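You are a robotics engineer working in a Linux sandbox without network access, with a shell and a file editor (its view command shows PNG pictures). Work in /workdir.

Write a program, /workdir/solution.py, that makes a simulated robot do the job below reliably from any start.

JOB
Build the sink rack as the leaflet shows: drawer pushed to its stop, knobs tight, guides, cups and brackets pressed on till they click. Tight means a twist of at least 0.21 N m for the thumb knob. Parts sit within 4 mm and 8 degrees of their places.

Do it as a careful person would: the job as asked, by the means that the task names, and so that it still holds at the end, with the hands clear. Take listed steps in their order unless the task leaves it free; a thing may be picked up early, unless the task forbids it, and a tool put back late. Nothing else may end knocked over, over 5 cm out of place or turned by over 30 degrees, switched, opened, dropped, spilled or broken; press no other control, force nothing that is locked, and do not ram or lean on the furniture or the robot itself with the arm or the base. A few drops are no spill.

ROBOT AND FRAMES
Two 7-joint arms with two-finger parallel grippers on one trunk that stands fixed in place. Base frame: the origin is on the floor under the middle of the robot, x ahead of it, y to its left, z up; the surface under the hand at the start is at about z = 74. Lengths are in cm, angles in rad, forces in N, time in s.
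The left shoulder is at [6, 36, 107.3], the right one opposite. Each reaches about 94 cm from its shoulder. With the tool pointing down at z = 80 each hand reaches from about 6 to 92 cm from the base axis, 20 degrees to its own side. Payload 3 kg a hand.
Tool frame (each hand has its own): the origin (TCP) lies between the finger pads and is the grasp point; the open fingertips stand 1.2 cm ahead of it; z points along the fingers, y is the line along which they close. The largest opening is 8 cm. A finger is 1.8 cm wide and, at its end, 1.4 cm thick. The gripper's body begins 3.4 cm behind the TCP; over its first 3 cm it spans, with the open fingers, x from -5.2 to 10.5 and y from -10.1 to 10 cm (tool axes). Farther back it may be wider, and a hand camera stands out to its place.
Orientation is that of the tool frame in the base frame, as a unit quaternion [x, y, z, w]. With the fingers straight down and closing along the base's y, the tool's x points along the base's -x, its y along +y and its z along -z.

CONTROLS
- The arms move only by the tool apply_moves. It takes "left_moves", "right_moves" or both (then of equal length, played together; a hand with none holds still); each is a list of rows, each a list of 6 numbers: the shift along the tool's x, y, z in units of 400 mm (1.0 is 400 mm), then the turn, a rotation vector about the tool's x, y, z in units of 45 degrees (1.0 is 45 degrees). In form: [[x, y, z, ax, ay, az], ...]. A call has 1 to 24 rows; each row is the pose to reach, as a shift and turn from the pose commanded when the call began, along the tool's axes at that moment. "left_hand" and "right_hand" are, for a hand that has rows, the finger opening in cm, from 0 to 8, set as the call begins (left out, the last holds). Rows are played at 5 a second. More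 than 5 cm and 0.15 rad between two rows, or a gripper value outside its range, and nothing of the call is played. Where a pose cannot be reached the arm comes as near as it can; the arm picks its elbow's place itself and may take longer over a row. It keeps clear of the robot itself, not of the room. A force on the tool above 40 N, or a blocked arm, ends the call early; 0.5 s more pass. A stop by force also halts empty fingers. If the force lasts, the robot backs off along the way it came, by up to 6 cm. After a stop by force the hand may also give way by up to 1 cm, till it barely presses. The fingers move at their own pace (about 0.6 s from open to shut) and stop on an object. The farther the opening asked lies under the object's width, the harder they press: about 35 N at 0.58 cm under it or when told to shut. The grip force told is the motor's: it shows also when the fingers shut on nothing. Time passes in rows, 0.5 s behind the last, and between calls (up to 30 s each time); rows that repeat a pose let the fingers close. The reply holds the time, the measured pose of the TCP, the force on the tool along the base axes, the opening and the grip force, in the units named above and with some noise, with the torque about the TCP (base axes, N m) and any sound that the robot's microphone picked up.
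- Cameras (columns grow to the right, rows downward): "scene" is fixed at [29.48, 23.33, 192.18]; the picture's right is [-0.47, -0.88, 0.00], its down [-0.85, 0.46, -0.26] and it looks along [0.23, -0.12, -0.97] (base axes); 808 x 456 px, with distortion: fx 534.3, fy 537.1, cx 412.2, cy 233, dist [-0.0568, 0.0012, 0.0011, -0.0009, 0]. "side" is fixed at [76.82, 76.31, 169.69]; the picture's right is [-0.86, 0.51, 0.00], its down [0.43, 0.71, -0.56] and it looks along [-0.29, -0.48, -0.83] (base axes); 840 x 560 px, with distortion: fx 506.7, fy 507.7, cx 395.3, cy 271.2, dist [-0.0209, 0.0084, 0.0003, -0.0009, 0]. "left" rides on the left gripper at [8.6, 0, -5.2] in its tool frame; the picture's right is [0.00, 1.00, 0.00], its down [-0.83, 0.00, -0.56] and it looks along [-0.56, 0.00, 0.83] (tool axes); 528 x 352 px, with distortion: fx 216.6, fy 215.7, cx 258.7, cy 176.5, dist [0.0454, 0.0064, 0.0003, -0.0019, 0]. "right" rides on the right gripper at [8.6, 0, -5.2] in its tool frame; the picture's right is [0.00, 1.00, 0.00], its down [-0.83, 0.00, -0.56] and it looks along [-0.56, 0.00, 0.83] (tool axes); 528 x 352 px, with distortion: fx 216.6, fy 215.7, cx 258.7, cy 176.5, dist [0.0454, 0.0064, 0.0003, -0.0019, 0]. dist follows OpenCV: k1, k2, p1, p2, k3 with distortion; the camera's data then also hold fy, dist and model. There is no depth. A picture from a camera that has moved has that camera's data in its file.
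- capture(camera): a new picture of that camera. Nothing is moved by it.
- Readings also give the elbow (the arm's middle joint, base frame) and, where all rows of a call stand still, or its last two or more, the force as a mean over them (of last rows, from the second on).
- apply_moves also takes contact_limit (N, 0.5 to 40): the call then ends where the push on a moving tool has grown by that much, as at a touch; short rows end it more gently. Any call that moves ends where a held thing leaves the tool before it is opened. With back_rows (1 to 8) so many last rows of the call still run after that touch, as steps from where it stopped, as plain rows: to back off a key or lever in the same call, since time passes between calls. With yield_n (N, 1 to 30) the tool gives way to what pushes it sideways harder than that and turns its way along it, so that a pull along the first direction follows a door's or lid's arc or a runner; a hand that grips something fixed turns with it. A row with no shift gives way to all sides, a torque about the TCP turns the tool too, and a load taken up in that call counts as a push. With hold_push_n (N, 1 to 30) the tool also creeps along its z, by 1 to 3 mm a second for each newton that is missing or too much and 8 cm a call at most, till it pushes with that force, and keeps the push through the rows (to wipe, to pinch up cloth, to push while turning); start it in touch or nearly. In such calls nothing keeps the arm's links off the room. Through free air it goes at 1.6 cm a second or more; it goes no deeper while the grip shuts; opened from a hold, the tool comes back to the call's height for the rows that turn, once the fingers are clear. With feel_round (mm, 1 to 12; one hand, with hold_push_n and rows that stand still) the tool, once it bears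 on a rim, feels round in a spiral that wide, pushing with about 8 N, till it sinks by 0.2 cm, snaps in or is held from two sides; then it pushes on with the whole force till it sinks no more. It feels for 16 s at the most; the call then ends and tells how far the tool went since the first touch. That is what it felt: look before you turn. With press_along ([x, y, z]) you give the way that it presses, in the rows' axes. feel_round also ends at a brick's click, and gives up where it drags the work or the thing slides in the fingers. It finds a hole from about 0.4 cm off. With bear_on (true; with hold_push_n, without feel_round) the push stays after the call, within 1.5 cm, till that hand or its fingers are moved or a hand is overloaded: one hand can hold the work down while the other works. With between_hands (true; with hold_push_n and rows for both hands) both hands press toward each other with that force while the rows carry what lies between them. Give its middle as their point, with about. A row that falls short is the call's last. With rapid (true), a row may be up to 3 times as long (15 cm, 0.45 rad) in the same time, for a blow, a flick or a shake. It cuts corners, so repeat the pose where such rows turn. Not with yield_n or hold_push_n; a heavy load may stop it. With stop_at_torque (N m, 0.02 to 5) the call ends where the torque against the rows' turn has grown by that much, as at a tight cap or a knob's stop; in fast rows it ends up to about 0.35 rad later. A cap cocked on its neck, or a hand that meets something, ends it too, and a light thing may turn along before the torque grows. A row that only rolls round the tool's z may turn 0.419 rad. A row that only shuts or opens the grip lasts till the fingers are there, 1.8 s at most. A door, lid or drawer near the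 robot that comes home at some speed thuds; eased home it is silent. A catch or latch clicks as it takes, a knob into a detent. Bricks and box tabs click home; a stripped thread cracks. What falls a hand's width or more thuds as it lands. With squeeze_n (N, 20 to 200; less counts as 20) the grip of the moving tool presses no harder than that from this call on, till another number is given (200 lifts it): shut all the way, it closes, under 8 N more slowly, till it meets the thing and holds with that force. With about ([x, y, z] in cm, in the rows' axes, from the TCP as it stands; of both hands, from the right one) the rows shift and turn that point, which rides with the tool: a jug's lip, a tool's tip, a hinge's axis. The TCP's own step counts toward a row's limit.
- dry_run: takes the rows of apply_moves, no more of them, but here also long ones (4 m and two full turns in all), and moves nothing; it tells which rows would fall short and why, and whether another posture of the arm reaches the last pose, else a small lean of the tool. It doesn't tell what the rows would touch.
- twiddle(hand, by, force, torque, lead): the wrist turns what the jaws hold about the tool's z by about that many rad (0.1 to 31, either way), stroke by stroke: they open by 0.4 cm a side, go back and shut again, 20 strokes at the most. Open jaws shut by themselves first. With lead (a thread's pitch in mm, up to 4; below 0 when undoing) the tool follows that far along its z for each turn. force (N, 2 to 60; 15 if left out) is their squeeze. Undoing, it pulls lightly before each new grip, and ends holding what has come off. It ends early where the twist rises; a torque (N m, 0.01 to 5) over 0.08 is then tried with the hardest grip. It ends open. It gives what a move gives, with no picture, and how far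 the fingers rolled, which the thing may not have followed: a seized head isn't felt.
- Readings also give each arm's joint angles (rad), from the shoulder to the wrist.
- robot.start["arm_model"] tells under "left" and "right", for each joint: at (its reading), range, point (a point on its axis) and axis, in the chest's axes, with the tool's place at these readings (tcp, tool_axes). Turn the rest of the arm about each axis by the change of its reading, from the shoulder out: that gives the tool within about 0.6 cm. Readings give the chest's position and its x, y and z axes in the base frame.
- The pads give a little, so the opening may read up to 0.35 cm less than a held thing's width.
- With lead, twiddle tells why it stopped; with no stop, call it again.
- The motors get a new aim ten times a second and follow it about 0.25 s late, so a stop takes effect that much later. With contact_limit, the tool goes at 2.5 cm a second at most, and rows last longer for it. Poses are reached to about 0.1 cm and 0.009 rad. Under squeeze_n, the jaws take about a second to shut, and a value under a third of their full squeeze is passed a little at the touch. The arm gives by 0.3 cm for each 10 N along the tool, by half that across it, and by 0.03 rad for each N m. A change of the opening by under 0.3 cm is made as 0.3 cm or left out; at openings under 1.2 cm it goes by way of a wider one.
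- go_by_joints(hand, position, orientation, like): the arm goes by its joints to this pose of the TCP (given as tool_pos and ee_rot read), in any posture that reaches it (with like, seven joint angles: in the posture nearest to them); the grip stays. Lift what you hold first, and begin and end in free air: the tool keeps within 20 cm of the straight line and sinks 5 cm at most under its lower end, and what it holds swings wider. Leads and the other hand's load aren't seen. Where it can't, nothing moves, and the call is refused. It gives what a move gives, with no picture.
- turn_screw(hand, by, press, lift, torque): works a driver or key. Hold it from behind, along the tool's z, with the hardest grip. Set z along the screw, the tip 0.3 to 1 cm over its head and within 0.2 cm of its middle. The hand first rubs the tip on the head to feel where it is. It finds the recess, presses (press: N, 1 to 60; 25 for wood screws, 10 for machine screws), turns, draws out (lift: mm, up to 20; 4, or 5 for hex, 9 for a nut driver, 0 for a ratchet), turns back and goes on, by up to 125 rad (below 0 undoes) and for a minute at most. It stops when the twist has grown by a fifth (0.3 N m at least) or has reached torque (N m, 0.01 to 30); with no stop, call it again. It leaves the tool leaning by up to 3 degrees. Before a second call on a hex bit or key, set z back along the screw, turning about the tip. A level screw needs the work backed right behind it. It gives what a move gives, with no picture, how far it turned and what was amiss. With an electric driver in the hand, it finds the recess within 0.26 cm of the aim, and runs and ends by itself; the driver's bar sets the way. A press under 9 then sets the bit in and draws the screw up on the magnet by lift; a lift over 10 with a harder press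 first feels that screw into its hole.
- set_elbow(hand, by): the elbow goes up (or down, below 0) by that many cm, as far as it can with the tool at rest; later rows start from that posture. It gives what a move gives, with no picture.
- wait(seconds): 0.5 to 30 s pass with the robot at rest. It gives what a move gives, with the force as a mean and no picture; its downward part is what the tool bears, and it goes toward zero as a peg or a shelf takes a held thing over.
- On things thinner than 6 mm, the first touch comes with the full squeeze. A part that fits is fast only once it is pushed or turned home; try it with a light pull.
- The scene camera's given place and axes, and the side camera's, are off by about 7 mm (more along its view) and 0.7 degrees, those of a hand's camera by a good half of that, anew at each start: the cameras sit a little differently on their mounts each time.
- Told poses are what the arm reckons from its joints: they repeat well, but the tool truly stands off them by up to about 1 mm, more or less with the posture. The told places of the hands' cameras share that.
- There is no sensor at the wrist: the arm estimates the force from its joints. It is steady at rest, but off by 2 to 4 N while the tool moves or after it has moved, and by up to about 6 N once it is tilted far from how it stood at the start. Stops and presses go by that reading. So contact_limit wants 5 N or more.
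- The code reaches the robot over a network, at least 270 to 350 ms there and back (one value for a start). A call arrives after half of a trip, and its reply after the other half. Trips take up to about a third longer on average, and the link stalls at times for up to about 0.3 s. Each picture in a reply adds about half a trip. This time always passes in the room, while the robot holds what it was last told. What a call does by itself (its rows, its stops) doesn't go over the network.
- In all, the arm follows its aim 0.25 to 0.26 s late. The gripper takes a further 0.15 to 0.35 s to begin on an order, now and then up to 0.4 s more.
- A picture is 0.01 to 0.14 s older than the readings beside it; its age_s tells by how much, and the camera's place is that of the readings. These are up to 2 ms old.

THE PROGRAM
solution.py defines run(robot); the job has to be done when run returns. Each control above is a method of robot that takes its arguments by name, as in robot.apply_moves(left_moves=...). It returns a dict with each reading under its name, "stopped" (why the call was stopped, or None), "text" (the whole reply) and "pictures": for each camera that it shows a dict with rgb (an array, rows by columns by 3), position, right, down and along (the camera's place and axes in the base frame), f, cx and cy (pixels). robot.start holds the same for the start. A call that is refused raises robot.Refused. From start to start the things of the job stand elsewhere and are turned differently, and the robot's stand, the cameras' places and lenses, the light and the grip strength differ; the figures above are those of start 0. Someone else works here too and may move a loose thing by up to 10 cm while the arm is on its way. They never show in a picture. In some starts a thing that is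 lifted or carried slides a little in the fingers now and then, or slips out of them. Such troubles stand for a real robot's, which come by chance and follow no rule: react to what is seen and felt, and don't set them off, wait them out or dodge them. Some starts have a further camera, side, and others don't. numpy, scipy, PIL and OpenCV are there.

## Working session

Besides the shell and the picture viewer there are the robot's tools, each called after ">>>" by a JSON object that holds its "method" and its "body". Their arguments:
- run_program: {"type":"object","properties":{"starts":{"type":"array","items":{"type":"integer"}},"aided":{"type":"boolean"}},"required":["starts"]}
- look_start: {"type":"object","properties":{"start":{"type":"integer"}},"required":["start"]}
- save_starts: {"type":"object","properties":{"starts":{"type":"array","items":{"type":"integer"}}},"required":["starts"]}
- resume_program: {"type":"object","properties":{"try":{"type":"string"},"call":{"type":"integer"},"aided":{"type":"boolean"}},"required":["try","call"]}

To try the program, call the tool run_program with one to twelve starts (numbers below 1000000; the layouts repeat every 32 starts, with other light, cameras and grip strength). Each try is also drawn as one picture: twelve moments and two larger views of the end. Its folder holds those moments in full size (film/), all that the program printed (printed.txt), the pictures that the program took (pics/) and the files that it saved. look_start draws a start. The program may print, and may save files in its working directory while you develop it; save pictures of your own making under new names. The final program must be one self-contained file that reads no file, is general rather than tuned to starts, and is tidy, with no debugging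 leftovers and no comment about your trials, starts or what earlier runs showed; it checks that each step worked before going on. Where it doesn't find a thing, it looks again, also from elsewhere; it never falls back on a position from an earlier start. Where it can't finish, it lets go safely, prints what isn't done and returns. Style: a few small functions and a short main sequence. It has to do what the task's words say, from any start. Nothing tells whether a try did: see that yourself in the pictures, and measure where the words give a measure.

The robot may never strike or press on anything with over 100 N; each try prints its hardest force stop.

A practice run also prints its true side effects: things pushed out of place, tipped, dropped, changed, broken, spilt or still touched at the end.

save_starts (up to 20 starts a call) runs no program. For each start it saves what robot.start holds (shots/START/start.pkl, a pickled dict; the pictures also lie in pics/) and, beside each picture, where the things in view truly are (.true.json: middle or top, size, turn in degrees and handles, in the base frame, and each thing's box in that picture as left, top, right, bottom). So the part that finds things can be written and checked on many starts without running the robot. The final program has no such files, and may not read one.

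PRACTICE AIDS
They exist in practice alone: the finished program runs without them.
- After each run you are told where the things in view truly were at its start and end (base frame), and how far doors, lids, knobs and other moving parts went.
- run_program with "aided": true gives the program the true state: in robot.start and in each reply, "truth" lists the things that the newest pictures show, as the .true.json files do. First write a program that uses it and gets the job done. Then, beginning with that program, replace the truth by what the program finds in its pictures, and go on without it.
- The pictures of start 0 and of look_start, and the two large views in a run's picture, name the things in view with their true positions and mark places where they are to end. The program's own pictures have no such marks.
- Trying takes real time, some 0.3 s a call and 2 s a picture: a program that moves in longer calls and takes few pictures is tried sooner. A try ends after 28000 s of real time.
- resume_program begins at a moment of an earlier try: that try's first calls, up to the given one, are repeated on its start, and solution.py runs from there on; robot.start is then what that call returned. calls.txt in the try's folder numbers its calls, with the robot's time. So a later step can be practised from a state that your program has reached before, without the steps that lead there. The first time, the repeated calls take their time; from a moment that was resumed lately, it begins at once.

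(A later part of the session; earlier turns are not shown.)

```bash
cd /workdir && cat src/d_vision.py
```

```text
# ------------------------------------------------------------------ pictures

MOUNT = frame((8.64, 0, -5.22), (-0.5623, 0, 0.8269), np.array([-0.8269, 0, -0.5623]))
ANY = (-2, -1, 998, 999)
TINTS = {  # ramps up and down over hue (degrees), saturation and lightness; 'dark' goes by the surroundings
    'white': (ANY, (-2, -1, 0.05, 0.1), (0.6, 0.8, 998, 999)),
    'pale': (ANY, (-2, -1, 0.1, 0.15), (0.28, 0.4, 998, 999)),
    'dark': (ANY, (-2, -1, 0.15, 0.28), (-2, -1, 0.53, 0.7)),
    'grey': ((208, 228, 290, 310), (0.025, 0.055, 0.16, 0.24), (0.25, 0.36, 998, 999)),
    'beige': ((48, 56, 74, 88), (0.08, 0.16, 0.42, 0.55), (0.25, 0.42, 998, 999)),
    'wood': ((47, 54, 66, 71), (0.2, 0.32, 998, 999), ANY),
    'brass': ((63, 69, 90, 100), (0.28, 0.48, 998, 999), ANY),
    'orange': ((16, 27, 47, 53), (0.18, 0.36, 998, 999), ANY),
    'green': ((95, 115, 172, 188), (0.05, 0.12, 998, 999), ANY),
    'blue': ((190, 205, 260, 280), (0.22, 0.34, 998, 999), ANY),
    'red': ((0, 8, 30, 36), (0.22, 0.36, 998, 999), ANY),
}


def fill(canvas, pixels, value):
    cv2.fillConvexPoly(canvas, cv2.convexHull((pixels * 16).astype(np.int32)), value, shift=4)


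class View:
    """A picture from a hand's camera, freed of the lens's distortion. `free` marks the pixels that show the room."""

    def __init__(self, arm, picture):
        self.arm, self.tints = arm, {}
        self.tool = frame(picture['position'], picture['along'], np.array(picture['down'])) @ inv(MOUNT)
        self.tool[:3, 3] = arm.pose[:3, 3]
        self.lens = np.array([[picture['f'], 0, picture['cx']], [0, picture['fy'], picture['cy']], [0, 0, 1]])
        raw = np.ascontiguousarray(picture['rgb'], np.uint8)
        self.size = raw.shape[1::-1]
        maps = cv2.initUndistortRectifyMap(self.lens, np.array(picture['dist']), None, self.lens, self.size, cv2.CV_32FC1)
        self.rgb = cv2.remap(raw, *maps, cv2.INTER_CUBIC, borderMode=cv2.BORDER_REPLICATE)
        free = cv2.remap(np.ones(raw.shape[:2], np.uint8), *maps, cv2.INTER_NEAREST)
        for piece in finger_pieces(arm.width):
            fill(free, self.pixels(carry(self.tool, piece.corners)), 0)
        self.free = cv2.erode(free, np.ones((7, 7)), borderValue=0)
        self.hands = [Thing(hand_kind(round(arm.other.width, 1)), arm.other.pose)]
        self.hands += [Thing(holder.load.kind, holder.pose @ holder.hold) for holder in (arm, arm.other) if holder.load]
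        self.blot = 71 if arm.load or arm.other.load else int(1100 / (self.eye[2] - TABLE)) | 1
        samples = raw[::4, ::4].reshape(-1, 3).astype(np.float32)
        samples = samples[samples.max(1) < 252]
        self.white = samples[samples.min(1) >= np.percentile(samples.min(1), 90)].mean(0)

    @property
    def pose(self):
        return self.tool @ MOUNT @ self.arm.camera_fix

    @property
    def eye(self):
        return self.pose[:3, 3]

    @property
    def matrix(self):
        return self.lens @ inv(self.pose)[:3]

    def of_load(self):
        """The same view, for finding the load itself."""
        view = copy.copy(self)
        view.hands = self.hands[:1]
        return view

    def pixels(self, points):
        seen = carry(self.matrix, points)
        return seen[..., :2] / np.maximum(seen[..., 2:], 0.2)

    def shows(self, points):
        columns, rows = np.clip(self.pixels(points).round(), 0, np.subtract(self.size, 1)).astype(int).T
        return (self.free[rows, columns] > 0) & (carry(self.matrix, points)[:, 2] > 3)

    def smooth(self):
        return cv2.GaussianBlur(self.rgb.astype(np.float32), (0, 0), 0.7) / self.white

    def tint(self, name):
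        """How surely each pixel has that tint, from 0 to 255."""
        if not self.tints:
            red, green, blue = cv2.split(np.log(self.smooth() + 0.02))
            saturation, hue = cv2.cartToPolar(red - green, green - blue, angleInDegrees=True)
            surroundings = cv2.morphologyEx(green, cv2.MORPH_CLOSE, np.ones((self.blot, self.blot)))
            for tint, ramps in TINTS.items():
                sure, lightness = 255, np.exp(green - 0.65 * surroundings * (tint == 'dark'))
                for value, (a, b, c, d) in zip((hue, saturation, lightness), ramps):
                    sure = sure * np.clip(np.minimum((value - a) / (b - a), (d - value) / (d - c)), 0, 1)
                self.tints[tint] = sure.astype(np.uint8)
        return self.tints[name]

    def hidden(self, points, things):
        """Which of the points lie behind the things, the other hand or a load."""
        eye, hidden = self.eye, np.zeros(len(points), bool)
        rays = unit(points - eye)
        for thing in things + self.hands:
            to_thing, back = thing.middle - eye, inv(thing.pose)
            near = np.linalg.norm(np.cross(rays, to_thing), axis=1) < thing.kind.shape.radius + 0.2
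            hidden[near] |= thing.kind.shape.hides(carry(back, points[near]), carry(back, eye), thing.kind.margin)
        return hidden


def blank(canvas, matrix, things, tints, over=np.inf):
    """Sets to zero where the things show one of the tints, or stand higher than `over`."""
    for thing in things:
        for corners, tint in thing.kind.shape.patches:
            if tint in tints and tint != 'white' or (corners @ thing.pose[2, :3]).max() + thing.pose[2, 3] > over:
                seen = carry(matrix @ thing.pose, corners)
                if seen[:, 2].min() > 2:
                    fill(canvas, seen[:, :2] / seen[:, 2:], 0)


def plan(views, tint, height, known=()):
    """Map, on the relief's grid, of how surely the views agree on a tint at that height that no known thing explains."""
    cells = np.array([[0, Relief.CELL, Relief.CORNER[0]], [Relief.CELL, 0, Relief.CORNER[1]], [0, 0, height], [0, 0, 1]])
    total, count = np.zeros(Relief.SIZE, np.float32), np.full(Relief.SIZE, 0.5, np.float32)
    for view in views:
        shown, new = view.free.copy(), np.ones_like(view.free)
        blank(shown, view.matrix, known, [], height + 3)
        blank(new, view.matrix, [*known, *view.hands], [tint])
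        layers = shown, view.tint(tint) * shown * cv2.erode(new, np.ones((5, 5)))
        free, sure = (cv2.warpPerspective(layer, view.matrix @ cells, Relief.SIZE[::-1], flags=cv2.WARP_INVERSE_MAP | 1)
                      for layer in layers)
        total += sure
        count += free
    return total / count / 255


def spots(views, tint, height, size, known):
    """Places where a patch of that tint and about that size stands out, the clearest first."""
    coarse = 2 * Relief.CELL
    sure = cv2.resize(plan(views, tint, height, known), None, fx=0.5, fy=0.5, interpolation=cv2.INTER_AREA)
    peaks = cv2.GaussianBlur(sure, (0, 0), 0.35 * size / coarse) - cv2.GaussianBlur(sure, (0, 0), 1.1 * size / coarse)
    cells = np.argwhere((peaks > 0.025) & (peaks == cv2.dilate(peaks, np.ones((9, 9)))))
    return [np.r_[Relief.CORNER + (cell + 0.25) * coarse, height] for cell in cells[np.argsort(-peaks[tuple(cells.T)])]]


# ------------------------------------------------------------------ finding things by their tints

class Judge:
    """Tells how well a kind of thing, in poses near one place, agrees with the tints in the views."""
    TILE = 96

    def __init__(self, kind, middle, views, others, most=4, margin=1):
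        self.shape, self.tints = kind.shape, sorted({patch[1] for patch in kind.shape.patches})
        self.reach = max(1.25 * kind.shape.radius + 1, kind.shape.radius + margin)
        probes = middle + 0.4 * kind.shape.radius * np.array([X, -X, Y, -Y])
        views = sorted((view for view in views if view.shows(probes).any()), key=lambda view: np.linalg.norm(view.eye - middle))
        tiles = sorted((self.tile(view, middle, others) for view in views[:most + 2]), key=lambda tile: -tile[0])[:most]
        self.views = [tile[1] for tile in tiles]
        if tiles:
            self.matrices, self.eyes, free, sure = (np.array(column) for column in list(zip(*tiles))[2:])
            self.free, self.sure = np.vstack(free), [np.vstack(sure[:, k]).astype(np.float32) for k in range(len(self.tints))]

    def tile(self, view, middle, others):
        """Worth, view, camera, free pixels and tints of a small picture that is centred on the place."""
        eye, size = view.eye, (self.TILE, self.TILE)
        distance = np.linalg.norm(middle - eye)
        focal, half = self.TILE / 2 * distance / self.reach, self.TILE / 2
        matrix = np.array([[focal, 0, half], [0, focal, half], [0, 0, 1]]) @ inv(frame(eye, middle - eye, view.pose[:3, 1]))[:3]
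        warp = view.matrix[:, :3] @ inv(matrix[:, :3])
        free, *sure = (cv2.warpPerspective(layer, warp, size, flags=cv2.WARP_INVERSE_MAP | 1)
                       for layer in [view.free] + [view.tint(tint) for tint in self.tints])
        grid = np.mgrid[1:self.TILE:3, 1:self.TILE:3][::-1].reshape(2, -1).T
        rays = np.c_[grid, np.ones(len(grid))] @ inv(matrix[:, :3]).T
        depths = np.clip((eye[2] - middle[2]) / np.maximum(-rays[:, 2], 1e-3), distance / 2, distance + self.reach)
        hidden = view.hidden(eye + rays * depths[:, None], others).reshape(self.TILE // 3, -1)
        free[np.kron(hidden, np.ones((3, 3))) > 0] = 0
        blank(free, matrix, others + view.hands, self.tints)
        free = cv2.erode(free, np.ones((5, 5)))
        near = [np.maximum(0, 1 - cv2.distanceTransform((layer * free < 128).view(np.uint8), cv2.DIST_L2, 3) / 14) for layer in sure]
        return free[24:-24, 24:-24].mean() ** 2 / distance, view, matrix, eye, free, np.stack([np.divide(sure, 255), near], -1)

    def score(self, pose):
        """From 0 to 1: how much more each tint shows inside its outline than round it."""
        if not self.views:
            return 0
        corners = carry(pose, self.shape.patch_corners)
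        seen = carry(self.matrices, corners)
        pixels = np.clip(seen[..., :2] / np.maximum(seen[..., 2:], 0.2), -200, 300)
        farthest = np.maximum.reduceat(np.linalg.norm(corners - self.eyes[:, None], axis=2), self.shape.patch_firsts[:-1], axis=1)
        canvas = np.zeros((len(self.views), self.TILE, self.TILE), np.uint8)
        for tile, points, order in zip(canvas, pixels, np.argsort(-farthest)):
            for k in order:
                fill(tile, points[slice(*self.shape.patch_firsts[k:k + 2])], 1 + self.tints.index(self.shape.patches[k][1]))
        total, weights = 0, 1e-6
        for k, sure in enumerate(self.sure):
            outline = (canvas.reshape(self.free.shape) == k + 1).view(np.uint8)
            inside, ring = outline & self.free, (cv2.dilate(outline, np.ones((9, 9))) - outline) & self.free
            (within, near), round_it = cv2.mean(sure, inside)[:2], cv2.mean(sure, ring)[0]
            share = cv2.countNonZero(inside) / (cv2.countNonZero(outline) + 1)
            weight = min(1, cv2.countNonZero(outline) * (2 * self.reach / self.TILE) ** 2 / len(self.views) / 1.5)
            total += weight * max(within - round_it, 0.3 * near * (1 - round_it)) * min(1, 2 * share)
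            weights += weight
        return total / weights - max(0, TABLE - 0.3 - corners[:, 2].min()) / 3

    def climb(self, pose, spread, steps, basis=None):
        """The best score and pose that random steps of shrinking size find."""
        best, step = self.score(pose), None
        for size in np.geomspace(1.2, 0.25, steps):
            if step is None:
                step = RANDOM.normal(size=6) * spread * size * (RANDOM.random(6) < 0.6)
                if basis is not None:
                    step = basis @ step
                elif RANDOM.random() < 0.25:
                    step[:3] = 2 * step[0] * unit(pose[:3, RANDOM.integers(3)] * (1, 1, 0))
            trial = nudged(pose, carry(pose, self.shape.middle), step)
            score = self.score(trial)
            best, pose, step = (score, trial, step) if score > best else (best, pose, None)
        return best, pose


def nudged(pose, pivot, step):
    return shift(pivot) @ untwist(step) @ shift(-pivot) @ pose


def floor_at(things, spot):
    """Height of the table, or of the highest floor of a thing, under the spot."""
    floors = [thing.pose[2, 3] + FLOORS[thing.kind] for thing in things if thing.kind in FLOORS
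              and (np.abs(carry(inv(thing.pose), spot)[:2]) < thing.kind.shape.corners.max(0)[:2]).all()]
    return max([TABLE] + [floor for floor in floors if floor < spot[2] + 1])


def resting(kind, ways, points, spot, floor):
    """The poses in which the thing lies in one of the ways on the floor, with one of those points of it over the spot."""
    poses = []
    for way, yaw, point in itertools.product(ways, kind.yaws, np.atleast_2d(points)):
        pose = turn(Z, yaw) @ way
        poses.append(shift(*(spot - carry(pose, point))[:2], floor - carry(pose, kind.shape.corners)[:, 2].min()) @ pose)
    return poses


def guesses(kind, poses, views, others, count, steps, known=()):
    """The best of the poses, unlike each other and improved, with their scores; the best first."""
    judge = Judge(kind, carry(np.array(poses), kind.shape.middle).mean(0), views, others, 3 if count > 1 else 2)
    scores, starts = np.array([judge.score(pose) for pose in poses]), list(known)
    for k in np.argsort(-scores):
        if len(starts) < count and scores[k] > 0.05 and all(kind.angle(poses[k], other) > 30 for other in starts):
            starts.append(poses[k])
    return sorted((judge.climb(pose, kind.spread(pose), steps) for pose in starts), key=lambda guess: -guess[0])


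# ------------------------------------------------------------------ fitting edges

def edge_samples(thing, view, others, reach):
    """For the edge points that show: edge strength across each, by half pixels, and how they move in the picture
    with the thing (the first six columns) and with the camera."""
    shape, camera = thing.kind.shape, view.pose
    index = shape.seen_from(carry(inv(thing.pose), camera[:3, 3]))
    points = carry(thing.pose, shape.points[index])
    keep = view.shows(points) & ~view.hidden(points, others)
    index, points = index[keep], points[keep]
    pixels, seen = view.pixels(points), carry(inv(camera), points)
    along = unit(view.pixels(points + 0.01 * shape.along[index] @ thing.pose[:3, :3].T) - pixels)
    across = along[:, ::-1] * (1, -1)
    steps = np.arange(-reach - 0.5, reach + 0.6, 0.5)
    places = (pixels[:, None] + steps[:, None] * across[:, None])[:, None] + (np.arange(-1, 2)[:, None] * along[:, None])[:, :, None]
    if not len(points):
        return np.zeros((0, len(steps) - 2)), np.zeros((0, 12))
    colours = cv2.remap(view.smooth(), places.reshape(len(points), -1, 2).astype(np.float32), None, cv2.INTER_CUBIC,
                        borderMode=cv2.BORDER_REPLICATE).reshape(len(points), 3, -1, 3).mean(1)
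    strength = np.linalg.norm(colours[:, 2:] - colours[:, :-2], axis=2)
    slope = across * view.lens.diagonal()[:2] / seen[:, 2:]
    by_camera = np.c_[slope, -(slope * seen[:, :2]).sum(1) / seen[:, 2]]
    by_room = by_camera @ camera[:3, :3].T
    return strength, np.c_[by_room, np.cross(points - thing.middle, by_room), -by_camera, -np.cross(seen, by_camera)]


def ridges(strength):
    """Edge strength, capped and measured against its surroundings."""
    capped = (strength / (strength + 0.08)).astype(np.float32)
    return capped - cv2.GaussianBlur(capped, (0, 1), 5, borderType=cv2.BORDER_REPLICATE)


def best_step(strength, moves, spread):
    """The step, drawn round zero with that spread, that lays the points on the strongest edges."""
    gain, middle, rows = ridges(strength), strength.shape[1] // 2, np.arange(len(strength))
    mean, scatter = np.zeros(len(spread)), np.eye(len(spread))
    for blur in (3, 3, 2, 2, 1.5, 1, 1, 0.5):
        draws = RANDOM.multivariate_normal(mean, scatter, 250, method='cholesky')
        columns = np.clip(np.rint(2 * (draws * spread) @ moves.T).astype(int) + middle, 0, 2 * middle)
        scores = cv2.GaussianBlur(gain, (0, 1), blur)[rows, columns].mean(1) - 0.001 * (draws ** 2).sum(1)
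        elite = draws[np.argsort(-scores)[:25]]
        scatter = 0.8 * np.cov((elite - mean).T, ddof=0) + 0.2 * scatter + 1e-6 * np.eye(len(spread))
        mean = elite.mean(0)
    return mean * spread


def nearest_edges(strength):
    """Offset (pixels) and weight of the edge nearest to each point."""
    offsets, rows = (np.arange(1, strength.shape[1] - 1) - strength.shape[1] // 2) / 2, np.arange(len(strength))
    inner = strength[:, 1:-1]
    merit = ((inner >= strength[:, :-2]) & (inner > strength[:, 2:])) * inner * np.exp(-0.5 * (offsets / 1.2) ** 2)
    peak = merit.argmax(1)
    before, at, after = (strength[rows, peak + k] for k in range(3))
    offset = offsets[peak] + 0.25 * (before - after) / np.minimum(before - 2 * at + after, -1e-6)
    weight = (merit[rows, peak] > 0) * at ** 2 / (at ** 2 + 0.05 ** 2) / (1 + (offset / 0.9) ** 2) ** 2
    return np.where(weight > 0, offset, 0), weight


def weakest_agreement(moves, weights):
    """How well the edges agree that fix the thing along the line where they agree least."""
    ways, few = unit(moves[:, :3]), 2 * np.eye(3)
    return eigh(ways.T * weights @ ways + few * weights.mean(), ways.T @ ways + few, eigvals_only=True)[0]


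def fit(thing, views, others, spread, basis=np.eye(6), camera_spread=np.zeros(6), searches=(1, 0.35)):
    """Moves the thing, and with a camera spread the first view's camera, till its edges lie on those in the views.
    `spread` is how far off it may be along the axes of `basis`. Returns how well the edges agree, from 0 to 1."""
    arm, spread = views[0].arm, np.r_[spread, camera_spread]
    scale = np.eye(12) * spread
    scale[:6, :6] = basis @ scale[:6, :6]
    scale, gone, agreement = scale[:, spread > 0], np.zeros((spread > 0).sum()), 0
    for search in (*searches, 0, 0, 0, 0):
        samples = [edge_samples(thing, view, others, 14 if search else 3) for view in views]
        strength, moves = (np.vstack(column) for column in zip(*samples))
        if len(strength) < 12:
            return 0
        if search:
            some = RANDOM.permutation(len(moves))[:900]
            step = best_step(strength[some], moves[some] @ scale, np.full(len(gone), search))
        else:
            offsets, weights = nearest_edges(strength)
            weighted, agreement = (moves @ scale).T * weights, weakest_agreement(moves, weights)
            step = np.linalg.solve(weighted @ moves @ scale + 4 * np.eye(len(gone)), weighted @ offsets - 4 * gone)
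        gone += step
        thing.pose = nudged(thing.pose, thing.middle, scale[:6] @ step)
        arm.camera_fix = arm.camera_fix @ untwist(scale[6:] @ step)
    return agreement


def contrast(thing, shape, views, others):
    """From -1 to 1: how far the views agree that this part of the thing is darker than what shows round it."""
    steps = [0.5] * 3
    for view in views:
        eye = carry(inv(thing.pose), view.eye)
        index = shape.seen_from(eye)
        rim, rays = shape.points[index], shape.points[index] - eye
        across = unit(np.cross(rays, shape.along[index])) * np.linalg.norm(rays, axis=1, keepdims=True) / 130
        across *= np.sign((across * (shape.face_a + shape.face_b)[index]).sum(1, keepdims=True))
        inner, outer = (carry(thing.pose, rim + side * across) for side in SIDES)
        keep = view.shows(outer) & ~view.hidden(carry(thing.pose, rim - 0.3 * unit(rays)), [thing, *others])
        keep &= ~np.any([part.hides(eye + 2 * (rays + across), eye) for part in thing.kind.dark_parts], axis=0)
        lightness = np.log(view.smooth()[..., 2] + 0.03)
        inside, outside = (map_coordinates(lightness, view.pixels(points[keep]).T[::-1], order=1, mode='nearest') for points in (inner, outer))
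        steps.extend(np.clip((outside - inside) / 0.25, -1, 1))
    return np.mean(steps)


def showing(thing, judge, others):
    """From 0 to 1: how well the thing's colours show where it is taken to be."""
    tinted = max(judge.score(thing.pose), 0)
    darker = [contrast(thing, shape, judge.views, others) for shape in thing.kind.dark_parts]
    return max(0, np.mean(darker)) * min(1, 3 * tinted) if darker else tinted


def merit(thing, views, others, spread=None):
    """Fits the thing to the best of the views and tells, from 0 to about 1, how well tints and edges then agree."""
    judge = Judge(thing.kind, thing.middle, views, others)
    if not judge.views:
        return 0
    agreement = fit(thing, judge.views, others, thing.kind.slack(thing.pose) if spread is None else spread)
    return np.sqrt(showing(thing, judge, others) * agreement) / thing.kind.plain


def refit(thing, views, others):
    """Fits a thing that can only have moved along the table."""
    return merit(thing, views, others, thing.kind.slack(thing.pose) * ALONG_TABLE)


def level(kind, pose):
    """The pose of a round thing, spun so that its grips stand upright."""
    if kind.spin is None:
        return pose
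    return max((pose @ spin for spin in turns(kind.spin, 120)), key=lambda spun: spun[2, :3] @ np.cross(Y, kind.spin))


def laid_flat(thing, others):
    """The thing in the nearest pose in which it rests flat on what is under it, and by how many degrees that tilts it."""
    kind, pose = thing.kind, level(thing.kind, thing.pose)
    up = max((pose[:3, :3] @ (rest @ inv(same))[2, :3] for rest in kind.rests for same in kind.alike), key=lambda up: up[2])
    tilt = np.arccos(min(up[2], 1))
    pose = nudged(pose, thing.middle, np.r_[0, 0, 0, unit(np.cross(up, Z)) * tilt])
    return Thing(kind, raised(pose, floor_at(others, thing.middle) - carry(pose, kind.shape.corners)[:, 2].min())), np.degrees(tilt)


def settle(thing, views, others):
    """Like `merit`, but takes the thing to lie flat unless the views speak against that."""
    worth = merit(thing, views, others)
    flat, tilt = laid_flat(thing, others)
    flat_worth = merit(flat, views, others, thing.kind.slack(flat.pose) * (1, 1, 0.3, 0, 0, 1)) if tilt < 25 else 0
    if flat_worth > 0.9 * worth and not clashes(flat, others):
        thing.pose = flat.pose
        return max(worth, flat_worth)
    thing.pose = level(thing.kind, thing.pose)
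    return 0.95 * worth


def clashes(thing, others):
    """Whether the thing would fill room that another fills."""
    points = carry(thing.pose, thing.kind.shape.points[::5])
    return any((other.kind.shape.depth(carry(inv(other.pose), points)) < -0.2).mean() > 0.2 for other in others
               if np.linalg.norm(other.middle - thing.middle) < other.kind.shape.radius + 1)


def weighed(kind, poses, views, others):
    """Merit and fitted pose for each of the poses."""
    things = [Thing(kind, pose) for pose in poses]
    return [(settle(thing, views, others) * (not clashes(thing, others)), thing.pose) for thing in things]


def best_of(found):
    return max([(0, None), *found], key=lambda entry: entry[0])


def resolve(kind, pose, views, others):
    """The merit and the likeliest pose of a thing that lies about where that pose says, in whatever way."""
    found = [(0, pose)]
    for count, steps in ((4, 40), (6, 50)) if kind.leans else ((3, 70),):
        middle = carry(found[0][1], kind.shape.middle)
        poses = resting(kind, kind.rests + kind.leans, kind.shape.middle, middle, floor_at(others, middle))
        found = guesses(kind, poses, views, others, count, steps, [guess[1] for guess in found[:2]])
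    return best_of(weighed(kind, [pose for score, pose in found[:3] if score > 0.8 * found[0][0]], views, others))


def sightings(kind, views, others, allowed):
    """Rough poses in which the views seem to show a thing of that kind at an allowed spot, the likeliest first."""
    found = []
    for tint, points, size in kind.cues:
        heights = [TABLE + 0.2 + carry(rest, points)[..., 2].mean() - carry(rest, kind.shape.corners)[:, 2].min() for rest in kind.rests]
        heights = [max(heights), min(heights)] if np.ptp(heights) > 4 else [np.median(heights)]
        heights += [heights[-1] + other.pose[2, 3] - TABLE for other in others if other.kind is SHELF and other.fitted]
        for height in heights:
            for spot in list(filter(allowed, spots(views, tint, height, size, others)))[:20]:
                found += guesses(kind, resting(kind, kind.rests, points, spot, floor_at(others, spot)), views, others, 1, 30)
    things = [Thing(kind, pose) for score, pose in sorted(found, key=lambda guess: -guess[0])[:10] if score > 0.15]
    return [thing.pose for thing in sorted(things, key=lambda thing: -merit(thing, views, others))]


def search(kind, views, others, allowed, known=(), tries=3):
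    """The merit and the pose of the clearest thing of that kind that the views show, at a known pose or elsewhere."""
    def leads():
        yield from known
        yield from sightings(kind, views, others, allowed)

    best, tried = best_of(weighed(kind, known, views, others)), []
    for pose in leads() if best[0] < CLEAR else ():
        middle = carry(pose, kind.shape.middle)
        if all(np.linalg.norm(middle - place) > 0.8 for place in tried):
            tried.append(middle)
            worth, pose = resolve(kind, pose, views, others)
            DEBUG > 1 and print('    ', kind.name, middle.round(1), round(worth, 2))
            best = best_of([best, (worth and worth * allowed(carry(pose, kind.shape.middle)), pose)])
        if len(tried) == tries or best[0] > CLEAR:
            break
    twin = best_of(weighed(kind, [best[1] @ twin for twin in kind.twins if best[1] is not None], views, others))
    return twin if twin[0] > 1.08 * best[0] else best


DOUBTFUL, SURE, CLEAR = 0.42, 0.6, 0.8
ALONG_TABLE = np.array([1, 1, 0, 0, 0, 1])
```

```bash
cd /workdir && cat src/e_look.py src/f_stock.py
```

```text
# ------------------------------------------------------------------ looking

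SLANTS = (20, 34, 48)


def capture(arm):
    return View(arm, arm.shop.call('capture', camera=arm.side)['pictures'][arm.side])


def vantages(arm, points, distance, slants, left_out):
    """Tool poses from which the camera looks at the points, the lines of sight, and the cost of each."""
    middle, relief, in_sight = points.mean(0), arm.shop.relief(), arm.shop.relief(*left_out)
    headings, rolls = (range(0, 360, 20), (0, 180)) if arm.other.load else (range(0, 360, 30), (0,))
    cameras = np.array([shift(middle) @ turn(Z, heading) @ turn(X, 180 - slant) @ shift(0, 0, -distance * stretch) @ turn(Z, roll)
                        for heading, slant, stretch, roll in itertools.product(headings, slants, (1, 1.25, 1.55, 1.95), rolls)])
    tools, eyes = cameras @ inv(MOUNT), cameras[:, :3, 3]
    costs, joints = arm.costs(tools, relief)
    costs += 2.5 * (np.linalg.norm(eyes - middle, axis=1) / distance - 1)
    if arm.other.load:
        for kind, pose in ((hand_kind(round(arm.other.width, 1)), arm.other.pose), (arm.other.load.kind, arm.other.pose @ arm.other.hold)):
            costs += [5 * kind.shape.hides(carry(inv(pose), points), carry(inv(pose), eye)).mean() for eye in eyes]
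        costs[arm.gaps(joints) < 3.2] = np.inf
    costs[relief.headroom(carry(tools, arm.outline()), relief.wide) < 1.5] = np.inf
    rays = unit(eyes[:, None] - points)
    sights = points[:, None] + rays[:, :, None] * np.arange(1.5, distance, 0.5)[:, None]
    costs += 5 * (in_sight.headroom(sights, in_sight.top) < -0.3).mean(1)
    return tools, unit(eyes - middle), costs


def look(arm, points, distance, count, slants=SLANTS, left_out=(), had=()):
    """Pictures of the points from several sides, other than those of the views already had."""
    points, views = np.atleast_2d(points), []
    tools, lines, costs = vantages(arm, points, distance, slants, left_out)

    def likeness(line):
        return 6 * np.maximum(0, 1 - np.linalg.norm(lines - line, axis=1) / 0.85)

    costs += sum(likeness(unit(view.eye - points.mean(0))) for view in had)
    for _ in range(count + 5):
        if len(views) == count or not np.isfinite(costs).any():
            break
        best = np.argmin(costs + np.linalg.norm(twist(inv(arm.pose) @ tools)[:, 3:], axis=1) * 0.4)
        try:
            arm.travel(tools[best], None if arm.load else WIDEST)
            views.append(capture(arm))
        except Blocked as trouble:
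            print(trouble)
        costs += likeness(lines[best])
        costs[best] = np.inf
    return views


class Shop:
    """The robot, its arms and what is known of the things on the table."""

    def __init__(self, robot):
        self.robot, self.readings, self.things = robot, dict(robot.start), []
        self.arms = [Arm(self, 'left'), Arm(self, 'right')]
        self.known, self.table, self.ground = False, None, np.full(Relief.SIZE, TABLE, np.float32)
        self.clicks, self.pops, self.setbacks, self.last_seen = 0, 0, 0, {}

    def call(self, name, **arguments):
        """Gives an order to the robot; counts the catches heard to take or to let go, and notices a load that is lost."""
        try:
            reply = getattr(self.robot, name)(**arguments)
        except self.robot.Refused as refusal:
            raise Blocked(f'the robot refused: {refusal}') from refusal
        self.readings.update(reply)
        heard = ''.join(line for line in reply.get('text', '').splitlines() if line.startswith('heard'))
        self.clicks += heard.count('snap')
        self.pops += heard.count('pop')
        if 'left the tool' in (reply.get('stopped') or ''):
            self.call('wait', seconds=1.5)
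        for arm in self.arms:
            if arm.load and arm.width < min(arm.grip.width / 2, 0.6):
                lost, arm.load = Thing(arm.load.kind, arm.pose @ arm.hold), None
                self.last_seen[lost.kind] = lost
                raise Trouble(f'the {lost.kind.name} has left the {arm.side} hand')
        return reply

    @property
    def base(self):
        return self.all(BASE)[0]

    @property
    def wall(self):
        """How far ahead the wall behind the table is, at the least."""
        return TABLE_DEPTH + (30 if self.table is None else Relief.CORNER[0] + Relief.CELL * (self.table.max(1) > 0).argmax())

    @property
    def holder(self):
        return next((arm for arm in self.arms if arm.load), None)

    def move(self, thing, pose):
        """Notes a new pose of the thing; the parts of the rack move together."""
        change = pose @ inv(thing.pose)
        for other in self.things:
            if other is thing or thing.fitted and other.fitted:
                other.pose = change @ other.pose

    def missing(self, kind):
        """How many things of that kind are not accounted for."""
        return COUNTS[kind] - len(self.all(kind)) - any(arm.load and arm.load.kind is kind for arm in self.arms)

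    def whims(self, costs):
        """Random extra costs that grow with each setback, so that a step is tried in new ways."""
        return RANDOM.random(np.shape(costs)) * 1.5 * self.setbacks

    def forget(self, thing):
        self.things.remove(thing)
        self.last_seen[thing.kind] = thing

    def all(self, kind):
        return [thing for thing in self.things if thing.kind is kind]

    def without(self, *left_out):
        return [thing for thing in self.things if thing not in left_out]

    def relief(self, *left_out):
        return Relief(self.without(*left_out) if self.known else [UNSEEN], self.ground)

    def loose(self, kind):
        return [thing for thing in self.all(kind) if not thing.fitted]

    def on_table(self, spot, margin):
        return Relief.under(spot, self.table) > margin

    def reach(self, spot):
        """How far out the nearer arm has to reach for the spot."""
        return min(arm.reach(spot) for arm in self.arms)

    def at_hand(self, spot):
        return self.on_table(spot, -1.5) and self.reach(spot) < 95

    def handiest_arm(self, spot):
        return min(self.arms, key=lambda arm: abs(arm.reach(spot) - EASY_REACH))


# ------------------------------------------------------------------ taking stock

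def table_top(views):
    """Map of how far inside the table's edge each spot is."""
    def steps(brightness):
        return np.convolve(brightness, np.repeat([1, -1], 8), 'same')

    bright, top = plan(views, 'pale', TABLE) > 0.45, np.zeros(Relief.SIZE, np.uint8)
    front, depth = steps(bright.mean(1))[10:250].argmax() + 10, int(TABLE_DEPTH / Relief.CELL)
    sides = steps(bright[front:front + depth // 2].mean(0))
    top[front:front + depth, sides[:Relief.SIZE[1] // 2].argmax():sides[:-10].argmin()] = 1
    return Relief.CELL * (cv2.distanceTransform(top, cv2.DIST_L2, 3) - cv2.distanceTransform(1 - top, cv2.DIST_L2, 3))


def cloths(views):
    """Heights of the cloths on the table."""
    cloth = (plan(views, 'blue', TABLE + 1) + plan(views, 'red', TABLE + 1) > 0.35).astype(np.uint8)
    cloth = cv2.morphologyEx(cloth, cv2.MORPH_CLOSE, np.ones((3, 3)))
    cloth &= cv2.dilate(cv2.erode(cloth, np.ones((19, 19))), np.ones((49, 49)))
    return TABLE + np.minimum(4, 1.5 * Relief.CELL * cv2.distanceTransform(cloth, cv2.DIST_L2, 3))


def likeliest(kind, poses, views, others):
    """The merit and pose of a big thing that stands level near one of the poses."""
    judge = Judge(kind, carry(np.array(poses), kind.shape.middle).mean(0), views, others, 5, 10)
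    best = np.argsort([judge.score(pose) for pose in poses])[-3:]
    things = [Thing(kind, judge.climb(poses[k], kind.spread(poses[k]) * ALONG_TABLE / 2, 50)[1]) for k in best]
    return best_of((merit(thing, views, others, kind.slack(thing.pose) * (2, 2, 0, 0, 0, 1)), thing.pose) for thing in things)


def furnish(shop, kind, poses, views):
    """Adds a tray or the leaflet, which stands near one of the poses."""
    worth, pose = likeliest(kind, poses, views, shop.things)
    if worth:
        shop.things.append(Thing(kind, pose))


def behind(base):
    """Where the leaflet may stand."""
    return [shift(base.middle[0] + x, base.middle[1] + y, TABLE) @ turn(Z, yaw) @ LEAFLET.rests[0]
            for x in np.arange(14, 31, 1.5) for y in np.arange(-9, 10, 1.5) for yaw in range(-105, -74, 6)]


def beneath(part):
    """Where the tray under a part may lie."""
    return [shift(part.middle[0] + x, part.middle[1] + y, TABLE) @ turn(Z, -90) for x in range(-17, 6, 2) for y in range(-13, 10, 2)]


def survey(shop, forward, sideways, distance, slants):
    """Pictures of the whole table."""
    views = []
    for arm, columns in zip(shop.arms, sideways):
        for k, y in enumerate(columns):
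            for x in forward[::(-1) ** k]:
                views += look(arm, (x, y, TABLE), distance, 1, slants)
    return views


def calibrate(arm):
    """Finds how the hand's camera really sits, from pictures of the base; returns these."""
    base, others = arm.shop.base, arm.shop.without(arm.shop.base)
    for _ in range(3):
        views = look(arm, carry(base.pose, [(u, v, 2) for u, v in STUDS]), 19, 5, (8, 30, 48))
        for reach in (1, 1.5, 1):
            trial, arm.camera_fix, agreement = Thing(BASE, base.pose), SAME, 0
            for _ in range(2 * (len(views) > 3)):
                trial.pose[2, 3] = TABLE
                agreement = fit(trial, views, others, BASE.slack(base.pose) * (reach, reach, 0.2, 0.5, 0.5, reach), camera_spread=CAMERA_SLACK)
            DEBUG and print(arm.side, len(views), round(agreement, 2), (twist(arm.camera_fix) * [1, 1, 1, 57, 57, 57]).round(2), trial.middle.round(2))
            if agreement > 0.33:
                base.pose = trial.pose
                return views
        arm.camera_fix = SAME
        inspect(arm, base)
    raise Trouble(f'the {arm.side} camera cannot be calibrated')


def within(distance, middle):
    return lambda spot: np.linalg.norm((spot - middle)[:2]) < distance


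def close_views(arm, thing, count=2, farther=0, had=(), slants=SLANTS):
    """Pictures of the thing; a free other hand takes those that this one cannot."""
    points, views = carry(thing.pose, thing.kind.shape.points[::len(thing.kind.shape.points) // 14]), []
    for taker in (arm,) if arm.shop.holder else (arm, arm.other):
        if len(views) < count:
            views += look(taker, points, 10 + thing.kind.shape.radius + farther, count - len(views), slants, [thing], [*had, *views])
    return views


def inspect(arm, thing):
    """Looks closely at a loose thing, or for it round its place, and corrects its pose. Returns the views that show it."""
    shop, kind = arm.shop, thing.kind
    for count, farther in ((2, 0), (2, 10), (3, 0)):
        views = close_views(arm, thing, count, farther)
        worth, pose = search(kind, views, shop.without(thing), within(14, thing.middle), [thing.pose])
        DEBUG and print('inspect', kind.name, thing.middle.round(1), len(views), round(worth, 2), pose is None or np.round(gap(pose, thing.pose), 1))
        moved = worth > DOUBTFUL and np.linalg.norm(carry(pose, kind.shape.middle) - thing.middle)
        if worth > DOUBTFUL:
            thing.pose = pose
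        if worth > SURE and moved < 3 and not farther:
            return views
        if worth < DOUBTFUL and farther:
            break
    return []


def gather(shop, kind, views, closely, leads=()):
    """Adds what the views show of the missing things of that kind."""
    refuted = []
    while shop.missing(kind) and len(refuted) < 3:
        worth, pose = search(kind, views, shop.things, lambda spot: shop.at_hand(spot) and not any(near(spot) for near in refuted), leads)
        DEBUG and print('gather', kind.name, round(worth, 2), pose is None or carry(pose, kind.shape.middle).round(1))
        if worth < DOUBTFUL:
            return
        thing, leads = Thing(kind, pose), ()
        shop.things.append(thing)
        if closely and not inspect(shop.handiest_arm(thing.middle), thing):
            shop.things.remove(thing)
            refuted.append(within(3, carry(pose, kind.shape.middle)))


def look_again(shop, kind):
    """Looks for a missing thing round and under where one was last seen, then all over the table. It may now lie askew."""
    if kind in shop.last_seen:
        last, relief = shop.last_seen.pop(kind), shop.relief()
        kind.leans = kind.leans or [turn(axis, side * 8) for axis in (X, Y) for side in SIDES]
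        last.pose = raised(last.pose, -relief.headroom(carry(last.pose, kind.shape.points), relief.top))
        shop.things.append(last)
        ring = last.middle + np.c_[circle(5, sides=8), np.zeros(8)]
        views = look(shop.handiest_arm(last.middle), ring, 22 + kind.shape.radius / 2, 4, (10, 25, 40), [last])
        shop.things.remove(last)
        gather(shop, kind, views, True, [last.pose])
    if shop.missing(kind):
        forward = np.arange(RANDOM.uniform(36, 46), 92, 16)
        sideways = np.array([(14, 31, 48, 65), (2, -15, -32, -49)]) + RANDOM.uniform(-6, 6)
        gather(shop, kind, survey(shop, forward, sideways, 21, (5, 15, 28)), True)


def find_big_parts(shop):
    """Surveys the table, if need be again from elsewhere, till the big parts are found; returns the views."""
    views = []
    for offset in (0, 7, -7):
        views += survey(shop, np.add((50, 76), offset), np.add(((12, 35, 58), (10, -15, -40)), offset), 33, (10, 22))
        shop.table = table_top(views)
        for kind in (BASE, DRAWER, POST, SHELF, CUP):
            gather(shop, kind, views, False)
        if not any(map(shop.missing, (BASE, DRAWER, POST, SHELF))):
            break
    for kind in filter(shop.missing, (BASE, DRAWER, SHELF)):
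        raise Trouble(f'the {kind.name} is nowhere to be seen')
    return views


def take_stock(shop):
    """Finds all the parts and the things round them, and calibrates the cameras."""
    overview = find_big_parts(shop)
    views, cloth = list(overview), cloths(overview)
    base = shop.base
    furnish(shop, LEAFLET, behind(base), views)
    base.fitted, shop.known, shop.ground = True, True, np.maximum(cloth, TABLE + 4)
    for arm in shop.arms[::-1]:
        views += calibrate(arm)
    shop.things = shop.without(*shop.all(CUP))
    furnish(shop, DRAWER_TRAY, beneath(shop.all(DRAWER)[0]), views)
    furnish(shop, SHELF_TRAY, beneath(shop.all(SHELF)[0]), views)
    for thing in shop.without(base):
        (settle if thing.kind in COUNTS else refit)(thing, views, shop.without(thing))
    small = (CUP, ROD, BRACKET, KNOB, GUIDE)
    for kind in small:
        gather(shop, kind, views, False)
    shop.table, shop.ground = table_top(overview), cloths(overview)
    for kind in (DRAWER, *small):
        for thing in shop.all(kind):
            if not inspect(shop.handiest_arm(thing.middle), thing):
                shop.things.remove(thing)
        gather(shop, kind, views, True)


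CAMERA_SLACK = np.repeat([0.25, 0.005], 3)
DEBUG = 0
```

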